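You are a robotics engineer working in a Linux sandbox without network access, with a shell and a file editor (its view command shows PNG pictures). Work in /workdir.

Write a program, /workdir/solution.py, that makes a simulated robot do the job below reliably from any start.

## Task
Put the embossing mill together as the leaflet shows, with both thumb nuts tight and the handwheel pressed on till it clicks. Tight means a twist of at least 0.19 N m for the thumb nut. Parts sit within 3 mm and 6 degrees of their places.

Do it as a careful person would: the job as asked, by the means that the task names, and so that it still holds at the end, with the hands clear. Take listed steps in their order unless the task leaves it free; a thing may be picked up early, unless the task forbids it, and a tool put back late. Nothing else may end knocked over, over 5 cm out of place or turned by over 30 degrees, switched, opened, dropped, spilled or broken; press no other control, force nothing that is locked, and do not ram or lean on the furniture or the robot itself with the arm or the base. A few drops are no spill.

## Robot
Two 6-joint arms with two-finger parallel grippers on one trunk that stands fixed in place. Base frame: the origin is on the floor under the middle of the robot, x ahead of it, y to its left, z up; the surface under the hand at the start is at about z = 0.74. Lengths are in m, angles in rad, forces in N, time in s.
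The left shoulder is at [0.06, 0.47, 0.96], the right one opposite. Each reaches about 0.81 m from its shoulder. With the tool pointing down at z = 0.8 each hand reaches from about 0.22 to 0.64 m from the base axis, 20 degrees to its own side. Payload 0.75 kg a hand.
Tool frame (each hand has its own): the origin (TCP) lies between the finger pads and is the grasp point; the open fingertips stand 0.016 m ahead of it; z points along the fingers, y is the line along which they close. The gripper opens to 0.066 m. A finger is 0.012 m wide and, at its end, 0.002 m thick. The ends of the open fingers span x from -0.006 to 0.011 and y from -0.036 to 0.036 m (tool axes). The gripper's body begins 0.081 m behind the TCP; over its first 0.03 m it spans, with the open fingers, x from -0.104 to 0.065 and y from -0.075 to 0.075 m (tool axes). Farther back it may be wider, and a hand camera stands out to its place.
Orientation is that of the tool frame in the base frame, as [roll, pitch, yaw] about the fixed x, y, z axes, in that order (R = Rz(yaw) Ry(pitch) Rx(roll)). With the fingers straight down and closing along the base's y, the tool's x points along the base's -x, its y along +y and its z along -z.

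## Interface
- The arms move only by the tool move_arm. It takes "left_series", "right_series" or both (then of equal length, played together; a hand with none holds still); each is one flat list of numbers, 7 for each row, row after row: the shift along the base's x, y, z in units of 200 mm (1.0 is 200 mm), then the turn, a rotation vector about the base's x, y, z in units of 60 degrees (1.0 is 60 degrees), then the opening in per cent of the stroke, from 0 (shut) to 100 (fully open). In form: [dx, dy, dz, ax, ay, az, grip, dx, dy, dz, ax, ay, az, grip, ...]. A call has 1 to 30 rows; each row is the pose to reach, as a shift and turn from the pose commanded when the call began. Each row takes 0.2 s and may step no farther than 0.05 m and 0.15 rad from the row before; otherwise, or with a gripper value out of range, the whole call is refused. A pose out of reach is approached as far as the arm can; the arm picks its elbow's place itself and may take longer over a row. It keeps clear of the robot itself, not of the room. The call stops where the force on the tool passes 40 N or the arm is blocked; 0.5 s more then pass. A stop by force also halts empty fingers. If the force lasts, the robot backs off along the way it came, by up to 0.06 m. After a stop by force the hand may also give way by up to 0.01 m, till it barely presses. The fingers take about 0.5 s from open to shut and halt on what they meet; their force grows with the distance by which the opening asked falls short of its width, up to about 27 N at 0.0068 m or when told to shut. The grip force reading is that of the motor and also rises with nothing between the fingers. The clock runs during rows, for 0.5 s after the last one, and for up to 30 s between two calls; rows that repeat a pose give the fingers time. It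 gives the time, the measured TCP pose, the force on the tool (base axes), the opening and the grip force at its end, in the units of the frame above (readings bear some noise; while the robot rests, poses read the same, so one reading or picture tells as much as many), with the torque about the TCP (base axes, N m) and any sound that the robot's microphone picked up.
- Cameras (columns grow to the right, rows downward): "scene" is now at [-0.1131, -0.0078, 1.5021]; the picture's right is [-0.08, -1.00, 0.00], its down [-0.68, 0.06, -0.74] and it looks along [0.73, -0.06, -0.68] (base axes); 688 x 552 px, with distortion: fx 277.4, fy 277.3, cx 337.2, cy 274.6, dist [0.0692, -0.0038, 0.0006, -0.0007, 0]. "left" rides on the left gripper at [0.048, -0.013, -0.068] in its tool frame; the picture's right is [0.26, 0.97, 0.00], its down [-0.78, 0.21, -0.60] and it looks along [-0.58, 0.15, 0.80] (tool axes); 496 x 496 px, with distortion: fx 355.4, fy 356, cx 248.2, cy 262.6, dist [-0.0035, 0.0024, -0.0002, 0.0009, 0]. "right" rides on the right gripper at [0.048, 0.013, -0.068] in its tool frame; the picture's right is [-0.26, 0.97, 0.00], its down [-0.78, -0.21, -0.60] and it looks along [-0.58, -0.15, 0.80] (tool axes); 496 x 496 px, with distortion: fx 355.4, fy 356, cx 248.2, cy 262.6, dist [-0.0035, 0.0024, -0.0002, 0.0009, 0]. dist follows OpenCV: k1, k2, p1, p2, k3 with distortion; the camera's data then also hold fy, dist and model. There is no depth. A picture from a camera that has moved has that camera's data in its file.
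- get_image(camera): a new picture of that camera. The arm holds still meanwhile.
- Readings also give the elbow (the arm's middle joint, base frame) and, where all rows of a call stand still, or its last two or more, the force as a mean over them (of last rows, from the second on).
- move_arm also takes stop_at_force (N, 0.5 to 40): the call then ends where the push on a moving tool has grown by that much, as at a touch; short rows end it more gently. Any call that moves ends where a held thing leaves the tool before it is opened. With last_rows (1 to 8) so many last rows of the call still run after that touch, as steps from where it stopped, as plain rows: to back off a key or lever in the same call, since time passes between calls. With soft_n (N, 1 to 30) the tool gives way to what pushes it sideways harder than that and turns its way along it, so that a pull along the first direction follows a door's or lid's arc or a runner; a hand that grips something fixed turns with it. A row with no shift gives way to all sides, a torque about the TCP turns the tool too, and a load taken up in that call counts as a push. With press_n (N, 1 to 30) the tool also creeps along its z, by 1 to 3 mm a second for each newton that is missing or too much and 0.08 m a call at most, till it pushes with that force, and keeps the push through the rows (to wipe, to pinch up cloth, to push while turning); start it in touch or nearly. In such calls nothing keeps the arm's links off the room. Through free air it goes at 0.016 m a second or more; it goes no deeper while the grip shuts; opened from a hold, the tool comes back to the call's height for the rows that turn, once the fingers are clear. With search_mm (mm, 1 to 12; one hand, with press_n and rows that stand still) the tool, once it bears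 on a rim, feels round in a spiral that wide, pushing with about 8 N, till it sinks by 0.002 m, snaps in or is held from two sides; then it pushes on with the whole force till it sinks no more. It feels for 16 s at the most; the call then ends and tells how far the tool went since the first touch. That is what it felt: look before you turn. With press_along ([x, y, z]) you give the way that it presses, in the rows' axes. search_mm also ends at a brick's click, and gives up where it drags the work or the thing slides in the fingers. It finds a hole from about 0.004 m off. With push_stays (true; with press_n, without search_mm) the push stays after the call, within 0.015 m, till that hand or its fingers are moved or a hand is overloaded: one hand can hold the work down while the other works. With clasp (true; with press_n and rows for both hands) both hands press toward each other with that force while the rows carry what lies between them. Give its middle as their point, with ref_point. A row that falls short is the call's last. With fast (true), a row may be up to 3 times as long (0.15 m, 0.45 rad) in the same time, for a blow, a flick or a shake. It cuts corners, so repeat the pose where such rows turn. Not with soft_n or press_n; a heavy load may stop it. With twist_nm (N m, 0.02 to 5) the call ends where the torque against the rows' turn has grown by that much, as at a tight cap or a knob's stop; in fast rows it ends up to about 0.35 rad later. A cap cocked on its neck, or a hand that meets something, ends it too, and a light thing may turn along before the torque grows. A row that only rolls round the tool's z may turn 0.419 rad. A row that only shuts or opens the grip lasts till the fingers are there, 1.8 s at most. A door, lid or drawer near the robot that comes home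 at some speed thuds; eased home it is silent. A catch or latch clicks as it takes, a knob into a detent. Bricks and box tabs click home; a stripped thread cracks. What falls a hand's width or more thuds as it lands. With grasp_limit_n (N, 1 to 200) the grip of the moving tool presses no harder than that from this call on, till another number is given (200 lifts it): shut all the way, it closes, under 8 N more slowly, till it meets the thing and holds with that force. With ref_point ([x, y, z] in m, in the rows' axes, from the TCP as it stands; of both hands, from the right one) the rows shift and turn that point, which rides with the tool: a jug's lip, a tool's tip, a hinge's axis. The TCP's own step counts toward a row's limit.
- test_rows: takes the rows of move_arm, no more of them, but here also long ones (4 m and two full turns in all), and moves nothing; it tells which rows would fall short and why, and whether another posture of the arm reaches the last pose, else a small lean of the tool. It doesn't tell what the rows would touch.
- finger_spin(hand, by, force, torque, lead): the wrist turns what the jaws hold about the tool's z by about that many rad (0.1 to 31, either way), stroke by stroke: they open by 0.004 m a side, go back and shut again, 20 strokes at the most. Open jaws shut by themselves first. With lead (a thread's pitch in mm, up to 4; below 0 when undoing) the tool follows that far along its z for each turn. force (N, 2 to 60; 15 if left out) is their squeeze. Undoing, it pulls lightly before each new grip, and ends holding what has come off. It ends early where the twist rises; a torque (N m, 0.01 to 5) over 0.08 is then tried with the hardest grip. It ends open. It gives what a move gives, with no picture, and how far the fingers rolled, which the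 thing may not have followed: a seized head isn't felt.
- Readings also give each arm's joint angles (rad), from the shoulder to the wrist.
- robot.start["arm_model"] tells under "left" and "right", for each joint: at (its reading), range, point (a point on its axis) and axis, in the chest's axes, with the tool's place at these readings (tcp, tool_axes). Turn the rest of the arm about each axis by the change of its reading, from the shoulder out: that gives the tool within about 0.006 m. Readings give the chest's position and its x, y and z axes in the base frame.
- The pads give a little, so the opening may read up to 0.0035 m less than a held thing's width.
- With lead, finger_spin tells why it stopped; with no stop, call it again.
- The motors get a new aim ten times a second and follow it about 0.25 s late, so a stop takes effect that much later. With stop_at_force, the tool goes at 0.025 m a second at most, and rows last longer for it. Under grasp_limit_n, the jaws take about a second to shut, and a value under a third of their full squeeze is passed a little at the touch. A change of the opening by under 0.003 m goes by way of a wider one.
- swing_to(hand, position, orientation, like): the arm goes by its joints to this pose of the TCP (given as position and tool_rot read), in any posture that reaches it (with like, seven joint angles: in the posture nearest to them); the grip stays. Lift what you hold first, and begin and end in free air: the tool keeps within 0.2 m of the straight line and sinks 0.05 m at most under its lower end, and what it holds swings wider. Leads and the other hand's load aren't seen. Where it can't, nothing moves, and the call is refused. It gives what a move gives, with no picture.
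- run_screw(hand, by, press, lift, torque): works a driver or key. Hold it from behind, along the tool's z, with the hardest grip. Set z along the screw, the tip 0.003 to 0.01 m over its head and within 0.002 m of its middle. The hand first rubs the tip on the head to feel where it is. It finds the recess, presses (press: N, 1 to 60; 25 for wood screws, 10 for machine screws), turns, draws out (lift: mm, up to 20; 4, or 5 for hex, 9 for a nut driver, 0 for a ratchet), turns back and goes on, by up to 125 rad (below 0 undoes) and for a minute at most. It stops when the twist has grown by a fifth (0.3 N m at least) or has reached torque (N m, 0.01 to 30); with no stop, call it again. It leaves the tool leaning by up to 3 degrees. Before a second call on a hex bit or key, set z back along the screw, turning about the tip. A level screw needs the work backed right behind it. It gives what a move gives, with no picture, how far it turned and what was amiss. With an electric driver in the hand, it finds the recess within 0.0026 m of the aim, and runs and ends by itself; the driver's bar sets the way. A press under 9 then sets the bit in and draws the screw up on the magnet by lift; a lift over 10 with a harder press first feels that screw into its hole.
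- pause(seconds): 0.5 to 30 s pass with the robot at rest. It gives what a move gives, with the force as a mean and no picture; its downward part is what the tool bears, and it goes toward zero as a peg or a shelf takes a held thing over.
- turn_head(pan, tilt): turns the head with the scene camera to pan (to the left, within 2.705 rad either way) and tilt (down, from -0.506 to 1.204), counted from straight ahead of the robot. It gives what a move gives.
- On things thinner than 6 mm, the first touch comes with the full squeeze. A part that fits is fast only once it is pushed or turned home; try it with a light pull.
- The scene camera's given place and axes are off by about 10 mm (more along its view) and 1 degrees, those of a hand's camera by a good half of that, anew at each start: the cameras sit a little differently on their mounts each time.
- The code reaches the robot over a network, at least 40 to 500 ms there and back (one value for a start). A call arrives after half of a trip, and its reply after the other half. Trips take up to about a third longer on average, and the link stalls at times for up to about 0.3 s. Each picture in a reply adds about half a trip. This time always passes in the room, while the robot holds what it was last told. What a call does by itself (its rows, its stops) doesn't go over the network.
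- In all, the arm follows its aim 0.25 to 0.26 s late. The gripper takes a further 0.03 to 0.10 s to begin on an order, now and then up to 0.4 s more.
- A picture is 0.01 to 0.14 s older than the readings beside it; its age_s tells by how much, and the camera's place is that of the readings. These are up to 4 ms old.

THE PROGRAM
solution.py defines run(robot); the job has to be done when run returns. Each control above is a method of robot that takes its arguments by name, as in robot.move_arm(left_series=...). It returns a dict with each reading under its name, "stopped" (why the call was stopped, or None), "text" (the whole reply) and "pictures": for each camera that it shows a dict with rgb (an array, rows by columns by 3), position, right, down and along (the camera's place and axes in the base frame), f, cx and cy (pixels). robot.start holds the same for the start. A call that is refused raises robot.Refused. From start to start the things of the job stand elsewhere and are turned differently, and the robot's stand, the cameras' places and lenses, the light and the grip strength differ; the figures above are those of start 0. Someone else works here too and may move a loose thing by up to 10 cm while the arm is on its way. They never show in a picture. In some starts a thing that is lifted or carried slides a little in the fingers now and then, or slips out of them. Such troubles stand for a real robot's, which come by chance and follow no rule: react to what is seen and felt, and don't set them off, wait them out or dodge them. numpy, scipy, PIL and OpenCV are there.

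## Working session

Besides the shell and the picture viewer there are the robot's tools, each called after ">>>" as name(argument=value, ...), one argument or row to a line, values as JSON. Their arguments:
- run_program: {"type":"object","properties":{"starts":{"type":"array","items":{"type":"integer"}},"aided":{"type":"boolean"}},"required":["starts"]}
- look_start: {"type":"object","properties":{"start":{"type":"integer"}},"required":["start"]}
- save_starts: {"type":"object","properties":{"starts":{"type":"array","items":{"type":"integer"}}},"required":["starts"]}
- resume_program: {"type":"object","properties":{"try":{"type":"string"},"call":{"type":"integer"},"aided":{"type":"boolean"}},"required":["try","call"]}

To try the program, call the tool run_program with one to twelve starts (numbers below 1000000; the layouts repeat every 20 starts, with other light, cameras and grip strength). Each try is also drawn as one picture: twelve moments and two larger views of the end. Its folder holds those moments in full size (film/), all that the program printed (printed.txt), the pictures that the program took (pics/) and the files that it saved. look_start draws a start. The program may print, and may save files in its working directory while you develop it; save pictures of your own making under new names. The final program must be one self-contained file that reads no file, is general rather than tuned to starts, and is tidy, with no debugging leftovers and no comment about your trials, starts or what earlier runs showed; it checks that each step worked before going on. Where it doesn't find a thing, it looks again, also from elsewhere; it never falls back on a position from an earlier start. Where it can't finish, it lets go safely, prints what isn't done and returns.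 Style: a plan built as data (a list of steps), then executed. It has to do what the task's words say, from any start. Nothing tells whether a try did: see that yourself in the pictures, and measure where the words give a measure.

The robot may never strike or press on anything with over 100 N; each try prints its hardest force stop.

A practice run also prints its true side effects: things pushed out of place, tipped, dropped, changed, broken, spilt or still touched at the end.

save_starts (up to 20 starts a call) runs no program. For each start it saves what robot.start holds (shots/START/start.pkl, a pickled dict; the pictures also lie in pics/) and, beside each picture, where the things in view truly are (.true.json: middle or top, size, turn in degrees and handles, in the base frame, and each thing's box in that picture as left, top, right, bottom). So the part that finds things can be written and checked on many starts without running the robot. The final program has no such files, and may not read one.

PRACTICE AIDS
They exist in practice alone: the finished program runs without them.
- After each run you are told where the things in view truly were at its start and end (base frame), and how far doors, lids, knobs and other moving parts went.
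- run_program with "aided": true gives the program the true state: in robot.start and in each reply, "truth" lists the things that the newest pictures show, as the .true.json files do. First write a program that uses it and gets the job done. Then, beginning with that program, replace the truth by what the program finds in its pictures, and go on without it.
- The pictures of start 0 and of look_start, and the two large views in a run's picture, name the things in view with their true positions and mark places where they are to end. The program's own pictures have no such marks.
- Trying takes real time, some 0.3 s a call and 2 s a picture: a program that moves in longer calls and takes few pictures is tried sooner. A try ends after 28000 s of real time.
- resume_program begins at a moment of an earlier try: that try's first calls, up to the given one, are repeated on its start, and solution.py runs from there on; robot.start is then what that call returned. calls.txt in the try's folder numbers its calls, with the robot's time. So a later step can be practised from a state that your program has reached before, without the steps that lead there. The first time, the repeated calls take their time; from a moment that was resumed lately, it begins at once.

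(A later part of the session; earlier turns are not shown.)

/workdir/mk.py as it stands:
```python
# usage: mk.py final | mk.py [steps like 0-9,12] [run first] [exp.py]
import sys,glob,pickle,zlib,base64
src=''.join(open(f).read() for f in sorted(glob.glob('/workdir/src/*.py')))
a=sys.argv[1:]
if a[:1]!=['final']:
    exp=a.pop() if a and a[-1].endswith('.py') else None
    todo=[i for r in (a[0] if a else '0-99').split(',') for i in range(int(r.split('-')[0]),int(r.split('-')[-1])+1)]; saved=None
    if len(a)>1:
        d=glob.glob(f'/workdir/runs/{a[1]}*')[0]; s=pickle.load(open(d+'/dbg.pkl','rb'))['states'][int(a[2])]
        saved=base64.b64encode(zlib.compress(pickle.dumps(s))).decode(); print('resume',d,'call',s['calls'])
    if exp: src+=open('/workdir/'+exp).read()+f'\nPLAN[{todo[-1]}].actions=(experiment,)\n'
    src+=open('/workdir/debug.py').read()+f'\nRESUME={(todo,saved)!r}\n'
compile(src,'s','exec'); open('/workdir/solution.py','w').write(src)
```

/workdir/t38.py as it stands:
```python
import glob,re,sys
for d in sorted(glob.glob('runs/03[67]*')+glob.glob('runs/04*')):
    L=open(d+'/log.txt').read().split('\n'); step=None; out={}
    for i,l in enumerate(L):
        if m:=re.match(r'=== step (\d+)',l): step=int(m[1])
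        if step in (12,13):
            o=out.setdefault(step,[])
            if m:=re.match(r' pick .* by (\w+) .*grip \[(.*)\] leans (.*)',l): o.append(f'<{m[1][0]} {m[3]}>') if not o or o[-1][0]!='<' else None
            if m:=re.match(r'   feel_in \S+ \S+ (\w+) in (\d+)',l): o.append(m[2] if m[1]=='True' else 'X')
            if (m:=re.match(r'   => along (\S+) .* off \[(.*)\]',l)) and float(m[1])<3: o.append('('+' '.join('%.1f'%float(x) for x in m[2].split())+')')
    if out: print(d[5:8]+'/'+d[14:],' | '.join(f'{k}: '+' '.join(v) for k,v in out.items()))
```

```bash
cd /workdir; sed -n 300,545p src/i_skills.py; cat v.py; cat debug.py
```

```text
    insertion = bench.insertion
    if not insertion or insertion.step is not step or insertion.arm.held or insertion.left_at is not None:
        return False
    goal, way = bench.frame.pose @ insertion.seat, insertion.way
    thing, bench.insertion = Thing(step.kind, goal), None
    if bench.examine(thing, [shift(*offset * way) @ goal for offset in range(0, step.contacts[0][0] + 4, 8)]):
        along, aside = misfit(step.kind, step.kind.nearest(thing.pose, goal), goal, way)
        if along.mean() > -6 and aside < 5:
            bench.insertion, insertion.left_at = insertion, max(along.mean(), 0)
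        elif along.mean() > -6:
            bench.loose.insert(0, thing)
    return bench.insertion is insertion


def put_in(bench, step):
    if fell_in(bench, step):
        return
    insertion = bring_near(bench, step)
    for contact in step.contacts:
        insertion.enter(*contact)
    for _ in range(3):
        if insertion.home():
            return
        insertion.back_off(contact[0])
        insertion.enter(*contact)
    if not insertion.home():
        raise Trouble(f'the {step.kind.name} sticks {insertion.offset:.1f} mm short of its seat')


def check_seat(bench, step):
    """Lets the part go and looks at it; one that has not come to its seat is taken out again."""
    insertion = bench.insertion
    insertion.release()
    if (high := insertion.inspect()) > SEATED:
        bench.loose.insert(0, Thing(step.kind, insertion.frame @ shift(*insertion.left_at * step.way) @ insertion.seat))
        raise Lost(f'the {step.kind.name} stands {high:.1f} mm off its seat')
    bench.add(step.kind, step.seat)


# -- the nuts

SWING = 2.75                # a stroke turns the wrist from this angle on one side to the same on the other
LIGHT = 12                  # the grip for running a nut down, in N
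SNUG, TIGHT = 0.17, 0.30    # wrist torques in N m; the latter allows for friction and for the reading's error
WRIST_STIFFNESS = 8.6       # N m for each rad by which the last joint trails its command


def set_nut_on(bench, step):
    if fell_in(bench, step):
        return
    insertion = bring_near(bench, step)
    insertion.enter(*step.contacts[0])
    insertion.sink(3, patience=1)
    insertion.look()
    insertion.hand_over()


def start_thread(bench, step):
    """Gives the nut a first turn, if the fingers are still on it."""
    arm = bench.insertion.arm
    if arm.opening == 0:
        arm.shut(LIGHT)
        arm.roll(SWING)


def change_hands(bench, step):
    """Leaves the nut to the other arm if that one is less stretched over it."""
    insertion, choice = bench.insertion, choose(bench.arms, NUT, [target_site(bench, step)])
    if choice and choice.arm is bench.by_nearness(choice.tools[0][:2, 3])[0] and choice.arm is not insertion.arm:
        insertion.release(8)
        choice.arm.hold = inv(choice.grip)
        bench.insertion = Insertion(bench, choice, step, insertion.left_at)


def regrip_nut(insertion, angle):
    """Opens the fingers, turns the wrist back to that angle and centres it over the nut; gives the nut's height."""
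    arm = insertion.arm
    if arm.opening == 0:
        arm.relax()
        arm.open(42)
        arm.roll(angle)
    height = insertion.inspect()
    over = arm.solve(insertion.frame @ shift(z=insertion.left_at + 21.5) @ insertion.step.seat @ DOWN)[:5]
    if abs(arm.joints[5] - angle) > 0.2:
        arm.move(shift(z=15) @ arm.at(np.r_[over, arm.joints[5]]) @ shift(-PAD))
        arm.roll(angle)
    T = arm.at(np.r_[over, angle]) @ shift(-PAD)
    arm.move(T, stride=4)
    arm.creep(T, 1.3)
    return height


def run_nut_down(bench, step):
    """Turns the nut stroke by stroke until it bears on its bar.  The hand bears down, or it would ride up and off."""
    insertion, arm, heights = bench.insertion, bench.insertion.arm, []
    while len(heights) < 4 or heights[-4] - heights[-1] > 0.8:
        heights.append(regrip_nut(insertion, -SWING))
        near = heights[-1] < 1.9
        arm.shut(200 if near else LIGHT)
        arm.move(shift(z=-1.5) @ arm.tool, free=False)
        for angle in np.linspace(-SWING, SWING, 23 if near else 2)[1:]:
            arm.roll(angle)
            if near and arm.twist > SNUG:
                return
    raise Trouble(f'the thumb nut goes no farther, {heights[-1]:.1f} mm above its bar')


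def tighten_nut(bench, step):
    """Turns the nut in small steps, till both the torque reading and the wrist's lag show that it is tight."""
    insertion, arm = bench.insertion, bench.insertion.arm
    regrip_nut(insertion, 0)
    arm.shut()
    if abs(arm.width - 23) > 4:
        raise Trouble('the fingers missed the thumb nut')
    arm.relax()
    while arm.command[5] < SWING:
        arm.roll(arm.command[5] + (0.03 if arm.twist > 0.1 else 0.12))
        if min(arm.twist, WRIST_STIFFNESS * (arm.command - arm.joints + arm.sag)[5]) > TIGHT:
            return insertion.release(8)
    raise Trouble('the thumb nut does not come tight')


# -- the handwheel

def slide_on(bench, step):
    """Threads the wheel onto its shaft."""
    if fell_in(bench, step):
        return
    insertion, (contact, tolerance) = bring_near(bench, step), step.contacts[0]
    for _ in range(5):
        insertion.align(contact + 4, tolerance)
        insertion.arm.settle(insertion.tool(contact + 1), 0.5, insertion.way)
        for _ in range(11):
            insertion.push(2, 0.6, 1)
            if insertion.offset < contact - 8:
                return insertion.hand_over()
        insertion.back_off(contact)
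    raise Trouble('the handwheel does not go onto its shaft')


def press_home(bench, step):
    """Presses the wheel on till it clicks; if nothing is heard, a light pull has to show that it is fast."""
    insertion, arm = bench.insertion, bench.insertion.arm
    if arm.opening:
        insertion.inspect()
        arm.move(insertion.tool(insertion.left_at), stride=6)
        arm.shut()
    clicks = arm.clicks
    for _ in range(14):
        insertion.push(3.5, 0.3, 0.5)
        if arm.clicks > clicks:
            break
    else:
        arm.move(insertion.tool(0), free=False)
        for _ in range(5):
            insertion.push(-3, 0)
            if insertion.offset > 4:
                insertion.left_at = insertion.offset
                raise Trouble('the handwheel has not clicked')
    insertion.left_at = 0.0
    insertion.release(8)


# -- the frame

def towed(T, hitch, middle):
    """The poses through which the frame slides when it is pulled by a point of its own till its middle is there."""
    path = [T]
    for _ in range(4):
        step = (middle + path[-1][:3, :3] @ hitch - apply(T, hitch)) * [1, 1, 0] / 20
        path = [T]
        for _ in range(20):
            lever = path[-1][:3, :3] @ hitch * [1, 1, 0]
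            swing = np.degrees(np.cross(lever, step)[2] / (FRICTION_RADIUS ** 2 + lever @ lever))
            path.append(shift(*step) @ path[-1] @ about(hitch, EZ, swing))
    return path


def towing(bench, middle):
    """The grip on a pillar that brings the frame there best turned, with the pads facing the pull; and its path."""
    start, ways = bench.frame.pose, []
    pull = unit(apply(inv(start), middle))
    for hitch in [np.array([sx * PILLAR[0], sy * PILLAR[1], 39]) for sx in SIGNS for sy in SIGNS]:
        path = towed(start, hitch, middle)
        grips = [(grip(hitch, side * apply(turn(EZ, askew), pull), lean, 5), 16.0, (askew / 20) ** 2 + abs(lean) / 20)
                 for askew in (0, -15, 15, -30, 30, -45, 45) for side in SIGNS for lean in range(-45, 46, 15)]
        sites = [Site(T, [Thing(kind, T @ seat) for kind, seat in [(FRAME, SAME)] + bench.seats] + bench.loose, play=4)
                 for T in (path[0], path[-1])]
        choice = choose(bench.arms, FRAME, sites, grips)
        if choice:
            ways.append((choice.cost + abs(wrapped(heading(path[-1]) - heading(WORKPLACE))) / 2, choice, path))
    if not ways:
        raise Trouble('the mill frame is out of reach')
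    return min(ways, key=lambda way: way[0])[1:]


def tow(bench, middle):
    """Slides the frame over the table by one of its pillars."""
    choice, path = towing(bench, middle)
    arm = choice.arm
    bench.use(arm)
    arm.open()
    arm.travel(path[0] @ choice.grip @ shift(z=-85))
    for distance in (35, 20):
        seen = bench.see_frame(arm, arm.picture())
        arm.move(seen @ choice.grip @ shift(z=-distance), stride=10)
        arm.open(choice.width + 9 + (distance > 20) * 20)
    arm.settle(seen @ choice.grip @ shift(z=-20), 0.9, arm.tool[:3, 2], tries=3)
    arm.move(seen @ choice.grip, stride=5)
    arm.shut()
    hold, lag = inv(path[0]) @ arm.tool, np.zeros(3)
    for i in (8, 14, 18, 20, 20, 20):
        if abs(arm.width - choice.width) > 4 or np.linalg.norm(lag) > 55:
            break
        aim = shift(*lag) @ path[i] @ hold
        arm.move(aim, stride=9, free=False)
        lag = (aim - arm.tool)[:3, 3] * [1, 1, 0]
        bench.frame.pose = levelled(arm.tool @ inv(hold))
        if np.linalg.norm((path[-1] @ hold - arm.tool)[:2, 3]) < 6:
            break
    let_go(arm, 4, -arm.tool[:3, 2], 45)
    arm.open()
    bench.search_frame()


def prepare(bench, step):
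    for arm in bench.arms:
        if arm.white is None:
            bench.calibrate_camera(arm)
    bench.search_frame()
    bench.measure_frame((0, 75, -75))
    bench.survey(list(bench.due), BESIDE)
    if missing := [kind.name for kind in bench.due if bench.lacks(kind)]:
        raise Trouble('not to be seen: ' + ', '.join(missing))


def bring_frame(bench, step):
    """Tows the frame straight out from between the boards, and then sideways to the workplace."""
    for attempt in range(6):
        off = (WORKPLACE - bench.frame.pose)[:3, 3]
        if np.abs(off).max() < 12 + 2 * attempt:
            return bench.measure_frame((0, 80))
        tow(bench, WORKPLACE[:3, 3] - off * EY * (off[0] < -50))
    raise Trouble('the mill frame does not come to the workplace')


# viewer: python3 v.py RUN pic[:half] ...   (draws last fits of each kind)
from dev import *
KINDS=[FRAME, RUBBER_ROLLER, BRASS_ROLLER, BEARING, BLOCK, BAR, NUT, FEED_TABLE, WHEEL]
BY={k.name:k for k in KINDS}
def dbg(run): return pickle.load(open(sorted(glob.glob(f'/workdir/runs/{run}*'))[0]+'/dbg.pkl','rb'))
def pic(D,n):
    p=D['pics'][n]; data=dict(p['data'],rgb=cv2.imdecode(p['png'],1))
    P=Picture(data,p['camera'],[(finger_shape(round(p['width'],1),0.8),p['tool'])],p['white']); P.number=n
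    return P
def draw(D,n,half=248,size=496,c=None,dots=True):
    P=pic(D,n); pts=[]; txt=f'P{n}'
    best={}
    for f in D['fits']:
        if f['pic']==n and f['name'] in BY and f['score']>best.get(f['name'],dict(score=-1))['score']: best[f['name']]=f
    for name,f in best.items():
        e=Edges(P,BY[name].shape,f['pose'],[(BY[k].shape,T) for k,T in f['others'] if k in BY])
        if len(e.points) and dots: pts.append((P.project(apply(f['pose'],e.points)),(0,255,255) if name==FRAME.name else (255,0,255)))
        txt+=f' {name.split()[-1]} {f["score"]:.2f}'
    if c is None and half<248: c=P.project(apply(D['pics'][n]['tool'],(3,0,20)))
    return zoom(P.rgb,c,half,size,0.7,pts,txt)
if __name__=='__main__':
    D=dbg(sys.argv[1]); ims=[]
    for a in sys.argv[2:]:
        dots=not a.endswith('n'); a=a.rstrip('n').split(':')
        ims.append(draw(D,int(a[0]),int(a[1]) if len(a)>1 else 248,496 if len(sys.argv)>4 else 700,dots=dots))
    mont(ims,min(3,len(ims)) if len(ims)!=4 else 2)
def restore(s):
    class R: start=pickle.load(open('/workdir/shots/0/start.pkl','rb'))
    b=Bench(R,[s.kind for s in PLAN if s.kind])
    for a, d in zip(b.arms, s['arms']): a.__dict__.update(d)
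    b.busy = [b.arms[i] for i in s['busy']]; b.frame = Thing(FRAME, s['frame']); b.loose = [Thing(KINDS[k], T) for k, T in s['loose']]
    [b.add(KINDS[k], T) for k, T in s['seats']]; b.sightings = [(b.arms[x[0]],) + x[1:] for x in s['sightings']]; b.__dict__.update(s['rest'])
    return b


# ======== development appendix
import pickle, time, traceback, base64, zlib
np.set_printoptions(precision=2, suppress=True, linewidth=200)
KINDS = [FRAME, RUBBER_ROLLER, BRASS_ROLLER, BEARING, BLOCK, BAR, NUT, FEED_TABLE, WHEEL]
DBG = dict(log=[], calls=0, pics=[], fits=[], states={}, t0=time.time())
import builtins
_log = open('log.txt', 'w')
def print(*a):
    builtins.print(*a, file=_log, flush=True)
    e = __import__('sys').exc_info()[1]
    if e and not isinstance(e, Trouble) and not str(a[0]).startswith(('Trace', ' ')): builtins.print(traceback.format_exc()[-500:])
    if not str(a[0]).startswith((' ', '===')): builtins.print(' '.join(map(str, a))[:150] if not str(a[0]).startswith('Trace') else a[0], f'[c{DBG["calls"]}]')
def _name(shape): return next((k.name for k in KINDS if k.shape is shape), 'fingers' if FINGER in shape.stuff else 'mill frame')
def _deg(t): return t * np.r_[1, 1, 1, [57.3] * 3]
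class Spy:
    def __init__(s, r): s._r = r; s.start = r.start; s.Refused = r.Refused
    def __getattr__(s, name):
        def f(**kw):
            out = getattr(s._r, name)(**kw); DBG['calls'] += 1
            extra = [l for l in out['text'].split('\n') if not l.startswith(('t:', 'left_', 'right_', 'chest', 'head', 'left j', 'right j'))]
            extra = [l for l in extra if not l.startswith('stop')]
            if name != 'get_image' and (extra or out.get('stopped')): print('   reply', name, extra, out.get('stopped'))
            return out
        return f
_picture = Arm.picture
def picture(self):
    p = _picture(self); p.number = len(DBG['pics'])
    DBG['pics'].append(dict(side=self.side, camera=p.camera, tool=self.tool, width=self.width, white=self.white, call=DBG['calls'], joints=self.joints,
        data=dict(f=p.focal[0], fy=p.focal[1], cx=p.centre[0], cy=p.centre[1], dist=p.dist), png=cv2.imencode('.png', p.rgb)[1]))
    print(f'  P{p.number} {self.side} call {DBG["calls"]} tool {self.tool[:3,3]} w {self.width:.1f}')
    return p
Arm.picture = picture
_fit = fit
def fit(picture, shape, prior, cov, others=(), keep=5):
    f = _fit(picture, shape, prior, cov, others, keep)
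    DBG['fits'].append(dict(pic=picture.number, name=_name(shape), prior=prior, cov=cov, others=[(_name(s), T) for s, T in others], pose=f.pose, score=f.score))
    if traceback.extract_stack()[-2].name not in ('find', 'right_way_round', 'fit_all'):
        print(f'    fit {_name(shape)} {f.score:.2f} e{f.evidence:.0f} d{_deg(difference(f.pose, prior))} sd{_deg(np.sqrt(np.diag(f.cov)))}')
    return f
_follow = Arm.follow
def follow(self, path, stride=28.0, free=True):
    _follow(self, path, stride, free)
    print(f'      mv{"" if free else " contact"} {self.side[0]} c{DBG["calls"]} err {_deg(difference(self.tool, self.at(path[-1])))} F {self.reply[self.side + "_contact_force"]} w {self.width:.1f}')
Arm.follow = follow
def wrap(cls, name, after):
    old = getattr(cls, name)
    def f(self, *a, **k):
        r = old(self, *a, **k); after(self, *a); return r
    setattr(cls, name, f)
wrap(Insertion, 'look', lambda s: print(f'   => along {s.offset:.2f} ({s.misfit[0].max():.1f}) aside {s.misfit[1]:.2f} off {_deg(difference(inv(s.frame) @ s.arm.tool @ s.arm.hold, s.seat))}'))
wrap(Arm, 'answered', lambda s, *a: DBG['log'].append((DBG['calls'], s.side, s.joints, s.command, s.reply[s.side + '_contact_force'], s.reply[s.side + '_wrist_torque'], s.held and s.held.kind.name)))
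wrap(Arm, 'push', lambda s, v: print(f'      push {v} c{DBG["calls"]} tool {s.tool[:3,3]} F {s.reply[s.side + "_contact_force"]}'))
wrap(Insertion, 'push', lambda s, *a: print(f'      push    at {(inv(s.frame @ s.step.seat) @ s.arm.tool @ s.arm.hold)[:3,3]}'))
_feel = Insertion.feel_in
def feel_in(s, *a):
    c = DBG['calls']; r = _feel(s, *a); print(f'   feel_in {a} {r} in {DBG["calls"] - c} steps, F {s.arm.force}'); return r
Insertion.feel_in = feel_in
wrap(Bench, 'adjust', lambda s: print('   offsets', s.arms[0].offsets * 1000, s.arms[1].offsets * 1000, s.stands[-1]))
_survey, _examine = Bench.survey, Bench.examine
def survey(s, kinds, *a):
    c = DBG['calls']; _survey(s, kinds, *a)
    if DBG['calls'] > c: print('   loose', DBG['calls'] - c, 'calls', [(t.kind.name, *np.round(t.middle).astype(int).tolist(), round(heading(t.pose))) for t in s.loose if t.kind in kinds])
def examine(s, t, *a):
    r = _examine(s, t, *a); print(f'   examine {t.kind.name} {r} at {t.middle} up {t.pose[2, :3]}'); return r
Bench.survey, Bench.examine = survey, examine
_fit_all = fit_all
def fit_all(*a):
    f = _fit_all(*a); print(f'   fit_all {f.score:.2f}'); return f
wrap(Bench, 'calibrate_camera', lambda s, arm: print('   mount', _deg(difference(arm.mount, MOUNTS[arm.side])), arm.white))
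wrap(Arm, 'shut', lambda s, *a: print('   shut', s.width, s.reply[s.side + '_grasp_force']))
wrap(Arm, 'roll', lambda s, *a: print(f'      roll c{DBG["calls"]} q6 {s.joints[5]:.3f} twist {s.twist:.2f} F {s.reply[s.side + "_contact_force"]} w {s.width:.1f} t {s.reply["t"]}'))
_inspect = Insertion.inspect
def inspect(s):
    r = _inspect(s); print(f'   inspect {s.left_at:.1f} ({r:.1f}) score {DBG["fits"][-1]["score"]:.2f} frame {s.frame[:2,3]} {heading(s.frame):.1f}'); return r
Insertion.inspect = inspect
_pick = pick
def pick(bench, thing, choice):
    print(f' pick {thing.kind.name} at {thing.middle} by {choice.arm.side} cost {choice.cost:.1f} grip {choice.grip[:3,3]} leans {[round(angle(T[:3,2],-EZ)) for T in choice.tools]}')
    return _pick(bench, thing, choice)
def _state(b):
    arms = [{k: v for k, v in a.__dict__.items() if k not in ('robot', 'reply', 'held', 'force')} for a in b.arms]
    rest = {k: v for k, v in b.__dict__.items() if k not in ('robot', 'arms', 'busy', 'frame', 'loose', 'seats', 'sightings', 'built', 'insertion', 'due')}
    return dict(arms=arms, busy=[b.arms.index(a) for a in b.busy], frame=b.frame and b.frame.pose, loose=[(KINDS.index(t.kind), t.pose) for t in b.loose],
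                seats=[(KINDS.index(k), T) for k, T in b.seats], sightings=[(b.arms.index(s[0]),) + s[1:] for s in b.sightings], rest=rest)
_run, _init = run, Bench.__init__
def run(robot):
    todo, saved = RESUME
    def init(b, r, parts):
        _init(b, r, parts)
        if saved:
            s = pickle.loads(zlib.decompress(base64.b64decode(saved))); DBG['calls'] = s['calls']
            for a, d in zip(b.arms, s['arms']): a.__dict__.update(d); a.read(r.start); a.command = a.joints - a.sag; a.adrift = True
            b.busy = [b.arms[i] for i in s['busy']]; b.frame = Thing(FRAME, s['frame']); b.loose = [Thing(KINDS[k], T) for k, T in s['loose']]
            [b.add(KINDS[k], T) for k, T in s['seats']]; b.sightings = [(b.arms[x[0]],) + x[1:] for x in s['sightings']]; b.__dict__.update(s['rest'])
    Bench.__init__ = init
    
    old = carry_out
    def wrapped_step(b, step):
        i = next(k for k, s in enumerate(PLAN) if s is step)
        if i not in DBG['states']: DBG['states'][i] = pickle.loads(pickle.dumps(dict(_state(b), calls=DBG['calls'])))
        if i not in todo: return True
        print(f'=== step {i} {step.title}: call {DBG["calls"]}, t {b.arms[0].reply["t"]}, {time.time() - DBG["t0"]:.0f} s real, {time.process_time():.0f} s cpu')
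        ok = old(b, step)
        if ok: DBG['states'][i + 1] = pickle.loads(pickle.dumps(dict(_state(b), calls=DBG['calls'])))
        return ok
    globals()['carry_out'] = wrapped_step
    try:
        _run(Spy(robot))
    except Exception:
        print('Trace' + traceback.format_exc()[-900:])
    pickle.dump(DBG, open('dbg.pkl', 'wb'))
    print(f'END {DBG["calls"]} calls, {len(DBG["pics"])} pictures, {time.time() - DBG["t0"]:.0f} s real, {time.process_time():.0f} s cpu')
```

```bash
cd /workdir; python3 mk.py final; python3 t38.py; ls runs | tail -30
```

```text
036/15 12: <l [15, 15]> 11 (-0.0 -0.3 0.4 -0.1 0.1 -0.3) | 13: <l [10, 10]> 6 (-0.3 1.8 -0.2 -0.3 -0.1 0.1)
036/16 12: <l [15, 15]> 4 (-0.1 -1.8 0.5 -0.0 -0.3 -0.1) | 13: <l [10, 10]> X 22 (-0.2 1.8 0.3 0.2 0.0 0.4)
036/17 12: <l [15, 15]> 14 (0.3 -0.5 0.1 0.0 -0.1 0.1) | 13: <l [10, 10]> 19 (-0.5 1.2 0.3 0.1 0.2 -0.3)
036/18 12: <l [15, 15]> X X 7 (0.3 -2.2 0.3 -0.2 -0.1 -0.1) | 13: <l [10, 10]> 5 (-0.7 1.8 0.2 0.5 0.2 0.8)
036/19 12: <l [15, 15]> 9 (0.0 -0.4 0.5 -0.1 0.1 -0.3) | 13: <l [10, 10]> X 14 (-0.0 1.7 0.2 0.2 -0.2 0.3)
036/20 12: <l [15, 15]> 24 (0.1 -2.0 0.4 -0.4 -0.1 -0.1) | 13: <l [10, 10]> 11 (0.0 1.7 0.2 0.2 0.0 0.2)
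036/21 12: <l [10, 10]> 4 (-0.2 -1.8 0.3 0.1 0.1 -0.8) | 13: <l [10, 10]> 22 (-0.1 1.8 -0.0 0.1 0.1 0.5)
037/22 12: <l [15, 15]> 9 (0.1 -0.6 0.3 -0.2 -0.3 0.2) | 13: <l [10, 10]> 24 (-0.3 1.7 0.3 -0.1 0.1 0.4)
037/24 12: <l [15, 15]> 9 (-0.0 -0.6 0.2 -0.2 -0.2 -0.2) | 13: <l [10, 10]> 5 (0.4 1.8 0.2 0.1 0.1 -0.1)
037/25 12: <l [15, 15]> 12 (0.0 -0.5 0.3 -0.1 0.1 -0.2) | 13: <l [10, 10]> 8 (0.2 1.8 -0.3 -0.6 -0.3 -0.0)
037/26 12: <l [15, 15]> 23 (0.1 -2.0 0.4 -0.5 0.0 -0.3) | 13: <l [10, 10]> 20 (-0.2 1.4 0.1 0.1 0.0 -0.0)
037/27 12: <l [15, 15]> 10 (0.3 -0.9 0.4 -0.2 0.0 -0.1) | 13: <l [10, 10]> 7 (-0.1 1.0 0.1 -0.0 -0.1 0.2)
037/28 12: <l [15, 15]> 24 (0.1 -1.7 0.4 -0.5 -0.0 -0.3) | 13: <l [10, 10]> 24 (-0.1 1.9 0.3 0.3 0.2 0.7)
037/34 12: <l [15, 15]> 8 (0.1 -2.1 0.4 -0.3 -0.2 0.4) | 13: <l [10, 10]> 8 (-0.2 0.6 0.8 3.9 -0.3 0.3)
040/29 12: <l [15, 15]> 5 (0.4 -0.4 0.1 -0.0 0.1 -0.2) | 13: <l [10, 10]> 20 (-0.1 0.3 0.1 0.2 -0.1 -0.1)
040/30 12: <l [15, 15]> 7 (-0.0 -2.0 0.4 -0.3 0.0 -0.2) | 13: <l [10, 10]> 21 (-0.3 1.8 0.3 0.3 0.2 0.4)
040/31 12: <l [15, 15]> 12 (-0.2 -0.4 0.4 -0.0 -0.1 -0.0) | 13: <l [10, 10]> 18 (-0.5 1.7 0.4 0.1 0.3 0.5)
040/32 12: <l [15, 15]> 6 (0.4 -1.9 0.1 -0.0 0.2 -0.0) | 13: <l [10, 10]> X 16 (-0.6 1.2 0.2 0.2 -0.0 -0.2)
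040/41 12: <l [10, 10]> 13 (0.0 -0.2 0.2 -0.1 0.3 -0.1) | 13: <l [10, 10]> 19 (-0.3 1.4 -0.1 -0.0 -0.1 0.1)
040/43 12: <l [15, 15]> 11 (0.3 -0.7 0.4 -0.1 -0.4 0.1) | 13: <l [5, 5]> 21 (-0.1 1.8 0.2 0.1 -0.1 0.2)
040/54 12: <l [15, 15]> X X X X X 25 (-0.1 -2.0 0.3 -0.4 -0.1 -0.2) | 13: <r [11, 10]> 6 (0.9 2.0 -1.3 2.5 -0.2 0.2)
041/33 12: <l [15, 15]> X X X X X X X X <l [5, 15]> 12 (0.4 1.4 0.7 -0.3 -0.2 0.3) | 13: <l [10, 10]> 24 (-0.2 1.9 0.4 0.5 0.2 0.4)
036_start14
036_start15
036_start16
036_start17
036_start18
036_start19
036_start20
036_start21
037_start22
037_start23
037_start24
037_start25
037_start26
037_start27
037_start28
037_start34
038_start12
038_start26
038_start3
038_start9
039_start0
040_start29
040_start30
040_start31
040_start32
040_start33
040_start41
040_start43
040_start54
041_start33
```

```bash
cd /workdir; awk '/=== step 12/,/=== step 14/' runs/040_start54/log.txt | cut -c1-170 | grep -v "push \[" | head -220
```

```text
=== step 12 feed table by the studs: call 996, t 1631.3, 1428 s real, 192 s cpu
 pick feed table at [504.35 257.19 755.94] by left cost 3.5 grip [ 0.   -7.43 17.07] leans [15, 15]
      mv r c997 err [-1.97  2.41  7.28  0.6  -1.32  0.16] F [3.5, 2.6, -0.2] w 66.0
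      mv l c999 err [ 0.1  -1.1  -0.92  0.19 -0.22  0.62] F [1.3, -0.3, 1.7] w 65.9
  P150 left call 1000 tool [527.33 256.81 826.08] w 65.9
    fit feed table 0.92 e107 d[-7.8   4.1   0.09  0.04 -0.13  0.58] sd[0.08 0.08 0.27 0.61 0.59 0.2 ]
      mv l c1001 err [ 1.02  0.01  0.07 -0.11  0.25 -0.16] F [7.7, -5.1, -2.3] w 65.9
  P151 left call 1002 tool [511.07 261.83 792.41] w 65.9
    fit feed table 0.88 e107 d[-0.69  0.37  0.09  0.11 -0.17 -0.04] sd[0.06 0.06 0.16 0.51 0.5  0.15]
      mv l c1004 err [ 0.37  1.27  0.32  0.   -0.    0.01] F [7.5, -4.3, -2.2] w 65.9
      mv l c1005 err [-2.12  0.29 -1.82  0.06  0.19  0.1 ] F [-3.0, 1.5, 0.6] w 65.9
      mv l c1006 err [-0.29  0.    0.26  0.11  0.07 -0.02] F [1.4, 0.1, -0.2] w 65.9
      mv l c1007 err [ 2.86 -0.66  5.47 -0.34 -0.57 -0.34] F [1.1, 0.5, 1.6] w 65.9
      mv l c1008 err [-0.2  -0.06  0.88 -0.02 -0.12  0.14] F [2.7, -0.9, 1.5] w 65.9
      mv l c1009 err [-0.29  0.23  0.06  0.07  0.14  0.11] F [-0.7, 0.0, 1.7] w 65.9
   shut 56.599999999999994 33.0
      mv l c1011 err [-0.1  -1.11 -2.73  0.16 -0.26 -0.17] F [4.2, -1.5, -3.5] w 56.6
      mv l c1012 err [-3.14  1.38 -5.79  0.28  0.73 -0.06] F [1.5, -1.0, -3.9] w 56.6
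  P152 left call 1013 tool [499.58 262.63 891.58] w 56.6
    fit feed table 0.77 e75 d[-0.24  0.06  0.22  0.11  0.3  -0.23] sd[0.05 0.06 0.14 0.48 0.43 0.14]
    fit feed table 0.77 e75 d[-0.25  0.06  0.25  0.08  0.39 -0.24] sd[0.05 0.06 0.14 0.48 0.47 0.14]
      mv l c1014 err [-0.03 -4.83  7.16 -0.73 -0.54  0.01] F [1.2, -2.1, 1.2] w 56.6
  P153 left call 1015 tool [360.39  26.61 835.85] w 56.6
    fit mill frame 0.46 e10 d[ 0.    0.   -2.64  0.   -0.06 -0.06] sd[0.6  0.5  0.58 0.47 0.47 0.24]
    fit mill frame 0.46 e10 d[ 0.38  0.01 -2.65 -0.   -0.06  0.28] sd[0.58 0.51 0.58 0.48 0.48 0.27]
    fit mill frame 0.45 e10 d[ 0.27 -0.01 -2.65  0.   -0.06  0.2 ] sd[0.59 0.52 0.58 0.49 0.48 0.27]
    fit feed table 0.74 e70 d[ 0.01 -0.06 -0.02  0.31 -0.19  0.11] sd[0.06 0.06 0.13 0.5  0.4  0.13]
    fit feed table 0.74 e70 d[ 0.01 -0.05 -0.03  0.42 -0.26  0.11] sd[0.06 0.06 0.14 0.53 0.41 0.13]
   => along 33.75 (34.1) aside 5.09 off [ 3.86 -3.28 33.75  0.21 -0.76  0.18]
      mv l c1016 err [-1.27 -0.52  1.52  0.08  0.34 -0.08] F [1.9, -0.9, 2.3] w 56.6
      mv l c1017 err [-0.14 -0.97 -0.06 -0.12 -0.06 -0.04] F [0.0, -2.4, 1.7] w 56.6
      mv l c1018 err [ 0.33  0.13 -0.54 -0.06 -0.02 -0.02] F [0.6, -1.9, 0.5] w 56.6
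  P154 left call 1019 tool [360.77  31.66 813.49] w 56.6
    fit mill frame 0.71 e30 d[ 1.09  1.55 -2.75  0.03 -0.11  0.28] sd[0.25 0.24 0.38 0.37 0.34 0.1 ]
    fit feed table 0.75 e71 d[ 0.    0.01 -0.05  0.18 -0.13 -0.03] sd[0.06 0.06 0.13 0.52 0.4  0.14]
    fit feed table 0.75 e71 d[-0.    0.02 -0.07  0.27 -0.19 -0.03] sd[0.06 0.06 0.14 0.54 0.42 0.14]
   => along 11.43 (11.5) aside 1.78 off [ 0.79 -1.43 11.43  0.13  0.1  -0.35]
      mv l c1020 err [-1.9   0.9  -1.09  0.49  0.21 -0.21] F [4.4, -6.2, -3.0] w 56.6
      mv l c1021 err [ 0.07  0.2  -1.1   0.1  -0.17  0.01] F [1.9, -1.4, -2.1] w 56.6
  P155 left call 1022 tool [361.35  33.47 812.79] w 56.6
    fit mill frame 0.70 e29 d[ 0.36  0.34 -2.95 -0.06 -0.08  0.01] sd[0.27 0.25 0.4  0.39 0.36 0.11]
    fit feed table 0.76 e72 d[ 0.    0.01 -0.    0.01 -0.   -0.  ] sd[0.06 0.06 0.13 0.51 0.4  0.14]
    fit feed table 0.76 e72 d[ 0.    0.01 -0.    0.01 -0.01 -0.  ] sd[0.06 0.06 0.14 0.54 0.41 0.14]
   => along 10.99 (11.1) aside 0.28 off [-0.06 -0.22 10.99  0.3   0.36 -0.08]
      push    at [ 0.86  0.83 11.8 ]
      push    at [ 2.15  0.79 11.75]
      push    at [ 2.59  0.73 11.26]
      push    at [1.89 0.87 9.63]
      push    at [0.91 0.77 7.41]
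      push    at [0.94 0.79 7.41]
      push    at [1.46 0.66 7.4 ]
      push    at [1.63 0.69 7.51]
      push    at [1.97 0.65 7.69]
      push    at [1.77 0.66 7.9 ]
      push    at [1.72 0.69 7.97]
      push    at [0.76 0.72 7.95]
      push    at [0.7  0.64 7.95]
      push    at [0.58 0.66 7.94]
      push    at [0.48 0.64 7.97]
      push    at [0.29 0.62 7.99]
      push    at [0.23 0.55 7.99]
      push    at [0.18 0.34 8.27]
      push    at [0.05 0.32 8.27]
      push    at [0.14 0.27 8.25]
      push    at [0.25 0.19 8.27]
      push    at [0.25 0.19 8.27]
      push    at [0.41 0.15 8.24]
      push    at [ 0.62 -0.01  8.1 ]
      push    at [0.8  0.03 7.96]
      push    at [0.75 0.03 8.1 ]
   feel_in (6, 7) False in 26 steps, F [ 4.  -3.6 14. ]
      mv contact l c1049 err [-0.21  1.52 -1.05 -0.13  0.02  0.12] F [-4.9, 5.9, 0.7] w 56.6
  P156 left call 1050 tool [361.33  35.25 816.72] w 56.6
    fit mill frame 0.58 e24 d[ 0.21  0.3  -2.63 -0.11 -0.07 -0.04] sd[0.27 0.27 0.4  0.38 0.37 0.15]
    fit feed table 0.74 e70 d[-0.03  0.03  0.2   0.23  0.29 -0.01] sd[0.06 0.06 0.13 0.53 0.4  0.14]
    fit feed table 0.74 e70 d[-0.03  0.03  0.21  0.2   0.3  -0.01] sd[0.06 0.06 0.13 0.56 0.41 0.14]
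   => along 14.89 (15.0) aside 1.23 off [-1.1   0.46 14.89 -0.11  0.31  0.15]
      mv l c1051 err [ 0.44  0.49  0.7  -0.01  0.12  0.19] F [0.9, -0.8, 1.7] w 56.6
      mv l c1052 err [ 0.21  0.75 -0.82  0.02  0.08 -0.17] F [-1.6, 2.0, 1.5] w 56.6
      mv l c1053 err [ 0.56  0.95 -0.78  0.12 -0.11 -0.1 ] F [-4.2, 5.4, 0.5] w 56.6
      mv l c1054 err [-0.16  0.31 -0.4   0.02  0.2   0.19] F [-3.8, 5.2, 0.1] w 56.6
  P157 left call 1055 tool [361.5   34.49 813.31] w 56.6
    fit mill frame 0.60 e24 d[-0.06 -0.39 -2.75 -0.13 -0.02  0.05] sd[0.28 0.28 0.41 0.4  0.38 0.15]
    fit feed table 0.74 e70 d[ 0.   -0.    0.01  0.03  0.05  0.01] sd[0.06 0.06 0.13 0.53 0.4  0.14]
    fit feed table 0.74 e70 d[ 0.   -0.    0.01  0.03  0.06  0.01] sd[0.06 0.06 0.13 0.56 0.41 0.14]
   => along 11.66 (11.7) aside 0.60 off [-0.47  0.3  11.66 -0.12  0.12  0.14]
      push    at [-0.38  0.22 11.77]
      push    at [-0.64  0.12  9.12]
      push    at [ 0.29 -0.03  7.42]
      push    at [ 1.09 -0.13  7.6 ]
      push    at [ 2.61 -0.33  7.59]
      push    at [ 3.01 -0.41  7.51]
      push    at [ 3.16 -0.25  7.51]
      push    at [ 3.07 -0.26  7.64]
      push    at [ 1.48 -0.28  7.45]
      push    at [ 1.36 -0.27  7.54]
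      push    at [ 1.25 -0.31  7.56]
      push    at [ 0.39 -0.23  7.52]
      push    at [ 0.18 -0.18  7.51]
      push    at [ 0.08 -0.11  7.51]
      push    at [ 0.01 -0.18  7.51]
      push    at [-0.04 -0.15  7.46]
      push    at [-0.66  0.05  7.45]
      push    at [-1.    0.1   7.42]
      push    at [-1.15  0.1   7.45]
      push    at [-1.24  0.16  7.45]
      push    at [-1.24  0.16  7.45]
      push    at [-1.32  0.12  7.38]
      push    at [-1.24  0.11  7.29]
      push    at [-1.24  0.09  7.28]
      push    at [-1.17  0.16  7.28]
      push    at [-1.07  0.09  7.28]
   feel_in (6, 8) False in 26 steps, F [-5.   5.2  7.4]
      mv contact l c1082 err [ 0.63  1.33 -1.69  0.13  0.07  0.18] F [0.1, -0.1, -2.9] w 56.6
  P158 left call 1083 tool [362.19  35.27 815.98] w 56.6
    fit mill frame 0.53 e23 d[-0.14  0.05 -3.01 -0.04 -0.09 -0.31] sd[0.23 0.26 0.39 0.37 0.38 0.14]
    fit feed table 0.74 e70 d[-0.01 -0.    0.02  0.    0.07 -0.  ] sd[0.06 0.06 0.13 0.51 0.4  0.14]
    fit feed table 0.75 e70 d[-0.01 -0.    0.02 -0.01  0.08 -0.  ] sd[0.06 0.06 0.13 0.54 0.41 0.14]
   => along 14.48 (14.6) aside 1.82 off [-0.64  1.49 14.48 -0.13  0.17  0.49]
      mv l c1084 err [ 0.59 -0.24  1.34  0.01 -0.02  0.  ] F [-0.3, 1.4, 0.8] w 56.6
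      mv l c1085 err [ 0.34 -0.82  0.88 -0.15 -0.18  0.07] F [1.3, -1.8, 1.2] w 56.6
      mv l c1086 err [-0.6  -0.03 -0.   -0.05  0.1  -0.08] F [-0.9, 1.0, 0.5] w 56.6
      mv l c1087 err [-0.31  0.84 -0.2   0.21  0.21  0.29] F [-1.8, 2.0, 0.7] w 56.6
      mv l c1088 err [ 0.06  0.68 -0.14  0.08  0.01 -0.32] F [-1.0, 0.2, 0.7] w 56.6
      mv l c1089 err [ 0.5  -0.21 -0.31 -0.11 -0.13  0.08] F [-1.6, 2.3, 0.5] w 56.6
  P159 left call 1090 tool [362.01  33.55 813.25] w 56.6
    fit mill frame 0.67 e27 d[ 0.03 -0.27 -2.65 -0.14 -0.03  0.32] sd[0.27 0.26 0.39 0.39 0.37 0.13]
    fit feed table 0.75 e71 d[ 0.   -0.   -0.   -0.02  0.01  0.01] sd[0.06 0.06 0.13 0.51 0.4  0.14]
    fit feed table 0.75 e71 d[ 0.   -0.   -0.   -0.02  0.01  0.01] sd[0.06 0.06 0.14 0.54 0.41 0.14]
   => along 11.47 (11.6) aside 0.89 off [ 0.75  0.31 11.47  0.1  -0.25 -0.26]
      push    at [ 2.29  0.3  11.14]
      push    at [ 2.11 -0.35  9.96]
      push    at [ 1.27 -0.33  7.61]
      push    at [ 1.34 -0.24  7.63]
      push    at [ 1.31 -0.28  7.61]
      push    at [ 1.35 -0.3   7.72]
      push    at [ 1.33 -0.36  7.69]
      push    at [ 1.23 -0.26  7.79]
      push    at [ 1.02 -0.03  7.5 ]
      push    at [0.93 0.05 7.52]
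      push    at [ 0.84 -0.03  7.54]
      push    at [0.67 0.05 7.52]
      push    at [ 0.49 -0.04  7.64]
      push    at [-0.56  0.11  7.6 ]
      push    at [-0.79  0.17  7.63]
      push    at [-0.83  0.08  7.63]
      push    at [-0.87  0.16  7.64]
      push    at [-1.    0.15  7.63]
      push    at [-1.15  0.08  7.66]
      push    at [-1.23  0.15  7.61]
      push    at [-1.16  0.11  7.54]
      push    at [-0.99  0.02  7.47]
      push    at [-0.95  0.04  7.38]
      push    at [-0.84 -0.03  7.34]
      push    at [-0.76 -0.01  7.42]
      push    at [-0.76 -0.01  7.42]
   feel_in (6, 10) False in 26 steps, F [ 1.  -2.2  9.3]
      mv contact l c1117 err [-0.76  3.01 -3.52  0.16 -0.01  0.09] F [-3.6, 4.8, 0.3] w 56.6
  P160 left call 1118 tool [360.55  36.9  814.24] w 56.6
    fit mill frame 0.52 e22 d[-0.21 -0.1  -3.03  0.05 -0.02 -0.17] sd[0.25 0.27 0.41 0.41 0.39 0.13]
    fit feed table 0.75 e70 d[-0.01 -0.    0.03 -0.04  0.14  0.01] sd[0.06 0.06 0.13 0.51 0.39 0.13]
    fit feed table 0.75 e70 d[-0.01 -0.    0.03 -0.07  0.16  0.01] sd[0.06 0.06 0.13 0.54 0.41 0.13]
   => along 12.76 (12.8) aside 3.50 off [-2.89  1.79 12.76 -0.14  0.03  0.27]
      mv l c1119 err [ 0.56  2.92 -1.94  0.11  0.    0.04] F [-4.5, 5.5, 0.1] w 56.6
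      mv l c1120 err [-1.29 -0.82 -0.28  0.01  0.38 -0.1 ] F [-5.0, 5.2, -0.1] w 56.6
      mv l c1121 err [-0.28 -0.4  -0.53  0.15 -0.05  0.24] F [-1.6, 1.8, -0.8] w 56.6
      mv l c1122 err [-0.12 -0.17  0.03 -0.18  0.08 -0.42] F [1.0, -1.5, -2.8] w 56.6
  P161 left call 1123 tool [361.08  33.32 813.39] w 56.6
    fit mill frame 0.70 e29 d[ 0.45 -0.2  -2.72 -0.09 -0.06  0.19] sd[0.26 0.25 0.39 0.38 0.35 0.11]
    fit feed table 0.75 e71 d[-0.    0.   -0.    0.01 -0.02 -0.01] sd[0.06 0.06 0.13 0.51 0.4  0.14]
    fit feed table 0.75 e71 d[-0.    0.   -0.    0.01 -0.02 -0.01] sd[0.06 0.06 0.14 0.54 0.42 0.14]
   => along 11.66 (11.8) aside 0.75 off [-0.2  -0.47 11.66 -0.05  0.27 -0.62]
      push    at [-0.17 -0.34 12.13]
      push    at [ 0.03 -0.12 12.32]
      push    at [ 0.83  0.18 12.43]
      push    at [ 1.96  0.06 12.42]
      push    at [ 1.73  0.1  10.69]
      push    at [1.83 0.34 9.49]
      push    at [0.33 0.29 7.34]
      push    at [0.37 0.44 7.37]
      push    at [0.42 0.48 7.47]
      push    at [0.63 0.32 7.48]
      push    at [0.71 0.35 7.45]
      push    at [0.82 0.26 7.45]
      push    at [1.18 0.22 7.46]
      push    at [1.27 0.22 7.58]
      push    at [1.23 0.19 7.66]
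      push    at [1.15 0.21 7.71]
      push    at [1.12 0.28 7.67]
      push    at [1.18 0.28 7.74]
      push    at [1.18 0.28 7.74]
      push    at [1.13 0.23 7.74]
      push    at [1.02 0.41 7.84]
      push    at [0.35 0.39 7.81]
      push    at [0.11 0.45 8.  ]
      push    at [-0.4   0.41  8.  ]
      push    at [-0.64  0.54  7.97]
      push    at [-0.8   0.56  7.99]
   feel_in (6, 12) False in 26 steps, F [ 5.7 -7.4 11.8]
      mv contact l c1150 err [ 0.6   0.45 -2.06  0.26 -0.24  0.28] F [-4.2, 6.0, 0.0] w 56.6
  P162 left call 1151 tool [362.04  34.06 815.68] w 56.6
    fit mill frame 0.68 e28 d[ 0.04  0.14 -2.67 -0.13 -0.01  0.05] sd[0.27 0.27 0.39 0.38 0.37 0.14]
    fit feed table 0.75 e70 d[-0.01 -0.    0.02 -0.03  0.05 -0.  ] sd[0.06 0.06 0.13 0.5  0.4  0.14]
    fit feed table 0.75 e70 d[-0.01 -0.    0.03 -0.05  0.06 -0.  ] sd[0.06 0.06 0.14 0.54 0.42 0.14]
   => along 13.92 (14.1) aside 0.77 off [ 0.3   0.64 13.92  0.36  0.03  0.23]
feed table by the studs: the feed table does not go in
      mv contact l c1152 err [ 0.89 -0.08 -3.58  0.48  0.06  0.41] F [0.4, 0.0, -2.7] w 56.6
      mv l c1154 err [ 1.32 -0.91  6.47 -0.41 -0.96  0.36] F [2.9, -2.7, 0.8] w 56.6
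      mv r c1155 err [ 3.65 -2.13  5.17  0.44  0.   -0.15] F [-1.3, -3.2, -1.2] w 66.0
  P163 right call 1156 tool [ 250.63  -77.3  1021.98] w 66.0
    fit mill frame 0.60 e126 d[-1.14 -0.91  0.21  0.06  0.25 -0.33] sd[0.33 0.31 0.69 0.29 0.28 0.22]
   offsets [ 11.41  -0.66  10.19 -38.83   0.92 -19.81] [ 18.52  -5.38  14.09 -47.7    6.96 -34.32] [319.64  -6.62 -47.46]
      mv r c1157 err [ 0.87  0.54  8.15  0.53 -1.13  0.31] F [4.1, 2.5, 0.8] w 66.0
      mv l c1158 err [ 2.08  2.61  0.46  0.29 -0.43 -0.13] F [0.1, -1.4, 1.5] w 56.6
  P164 left call 1159 tool [363.89  34.89 828.92] w 56.6
    fit mill frame 0.43 e14 d[-0.48  0.68 -2.58  0.05 -0.02 -0.01] sd[0.3  0.32 0.45 0.43 0.43 0.17]
    fit mill frame 0.49 e17 d[ 0.21  1.23 -2.54  0.   -0.04  0.09] sd[0.3  0.31 0.44 0.44 0.41 0.17]
    fit feed table 0.75 e72 d[ 0.13  0.09  0.   -0.09  0.06  0.01] sd[0.06 0.06 0.13 0.49 0.4  0.14]
    fit feed table 0.75 e72 d[ 0.13  0.09  0.01 -0.13  0.08  0.01] sd[0.06 0.06 0.13 0.52 0.41 0.14]
   => along 26.92 (27.1) aside 2.73 off [ 0.38  2.65 26.92  0.38 -0.08 -0.2 ]
```

```bash
cd /workdir; python3 v.py 040_start54 153 155 ; ls runs/040_start54; ls shots/0; cat shots/0/pics/*scene*.true.json | head -60
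```

```text
calls.txt
dbg.pkl
film
film.png
log.txt
pics
printed.txt
solution.py
pics
start.pkl
{"time_s": 0.0, "things": [{"name": "mill frame", "centre": [0.528, -0.072, 0.797], "size": [0.15, 0.172, 0.114], "yaw": -82.0, "tilt": 0, "foot_top_z": [0.74, 0.854], "box": [317, 279, 370, 332]}, {"name": "rubber roller", "centre": [0.676, 0.172, 0.764], "size": [0.032, 0.032, 0.128], "yaw": -180.0, "tilt": 90, "foot_top_z": [0.748, 0.78]}, {"name": "brass roller", "centre": [0.606, 0.161, 0.764], "size": [0.032, 0.032, 0.148], "yaw": -180.0, "tilt": 90, "foot_top_z": [0.748, 0.78], "box": [266, 288, 296, 298]}, {"name": "bronze bearing", "centre": [0.495, -0.225, 0.762], "size": [0.021, 0.03, 0.027], "yaw": -90.0, "tilt": 0, "foot_top_z": [0.748, 0.775], "box": [383, 304, 392, 316]}, {"name": "pressure block", "centre": [0.495, -0.34, 0.76], "size": [0.021, 0.03, 0.023], "yaw": -90.0, "tilt": 0, "foot_top_z": [0.748, 0.771], "box": [416, 303, 425, 314]}, {"name": "clamp bar", "centre": [0.58, -0.23, 0.758], "size": [0.016, 0.064, 0.008], "yaw": -90.0, "tilt": 0, "foot_top_z": [0.754, 0.762], "box": [380, 286, 388, 300]}, {"name": "feed table", "centre": [0.509, 0.226, 0.758], "size": [0.058, 0.056, 0.008], "yaw": -90.0, "tilt": 0, "foot_top_z": [0.754, 0.762], "box": [244, 308, 265, 323]}, {"name": "bronze bearing", "centre": [0.495, -0.282, 0.762], "size": [0.021, 0.03, 0.027], "yaw": -90.0, "tilt": 0, "foot_top_z": [0.748, 0.775], "box": [400, 303, 409, 315]}, {"name": "pressure block", "centre": [0.495, -0.397, 0.76], "size": [0.021, 0.03, 0.023], "yaw": -90.0, "tilt": 0, "foot_top_z": [0.748, 0.771], "box": [431, 302, 442, 313]}, {"name": "clamp bar", "centre": [0.58, -0.285, 0.758], "size": [0.016, 0.064, 0.008], "yaw": -90.0, "tilt": 0, "foot_top_z": [0.754, 0.762],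 "box": [394, 285, 403, 299]}, {"name": "feed table", "centre": [0.509, 0.116, 0.758], "size": [0.058, 0.056, 0.008], "yaw": -90.0, "tilt": 0, "foot_top_z": [0.754, 0.762], "box": [278, 306, 296, 322]}, {"name": "thumb nut", "centre": [0.665, -0.232, 0.755], "size": [0.025, 0.025, 0.015], "yaw": 90.0, "tilt": 0, "foot_top_z": [0.748, 0.763], "box": [376, 274, 383, 281]}, {"name": "thumb nut", "centre": [0.665, -0.294, 0.755], "size": [0.025, 0.025, 0.015], "yaw": 90.0, "tilt": 0, "foot_top_z": [0.748, 0.763], "box": [392, 273, 399, 279]}, {"name": "handwheel", "centre": [0.619, -0.381, 0.774], "size": [0.052, 0.052, 0.023], "yaw": 0.0, "tilt": 90, "foot_top_z": [0.747, 0.801], "box": [418, 273, 427, 288]}, {"name": "bearing board", "centre": [0.58, -0.31, 0.749], "size": [0.24, 0.26, 0.018], "yaw": -90.0, "tilt": 0, "foot_top_z": [0.74, 0.758], "box": [367, 269, 450, 325]}, {"name": "roller board", "centre": [0.584, 0.171, 0.747], "size": [0.24, 0.26, 0.014], "yaw": -90.0, "tilt": 0, "foot_top_z": [0.74, 0.754], "box": [232, 284, 307, 334]}]}
```

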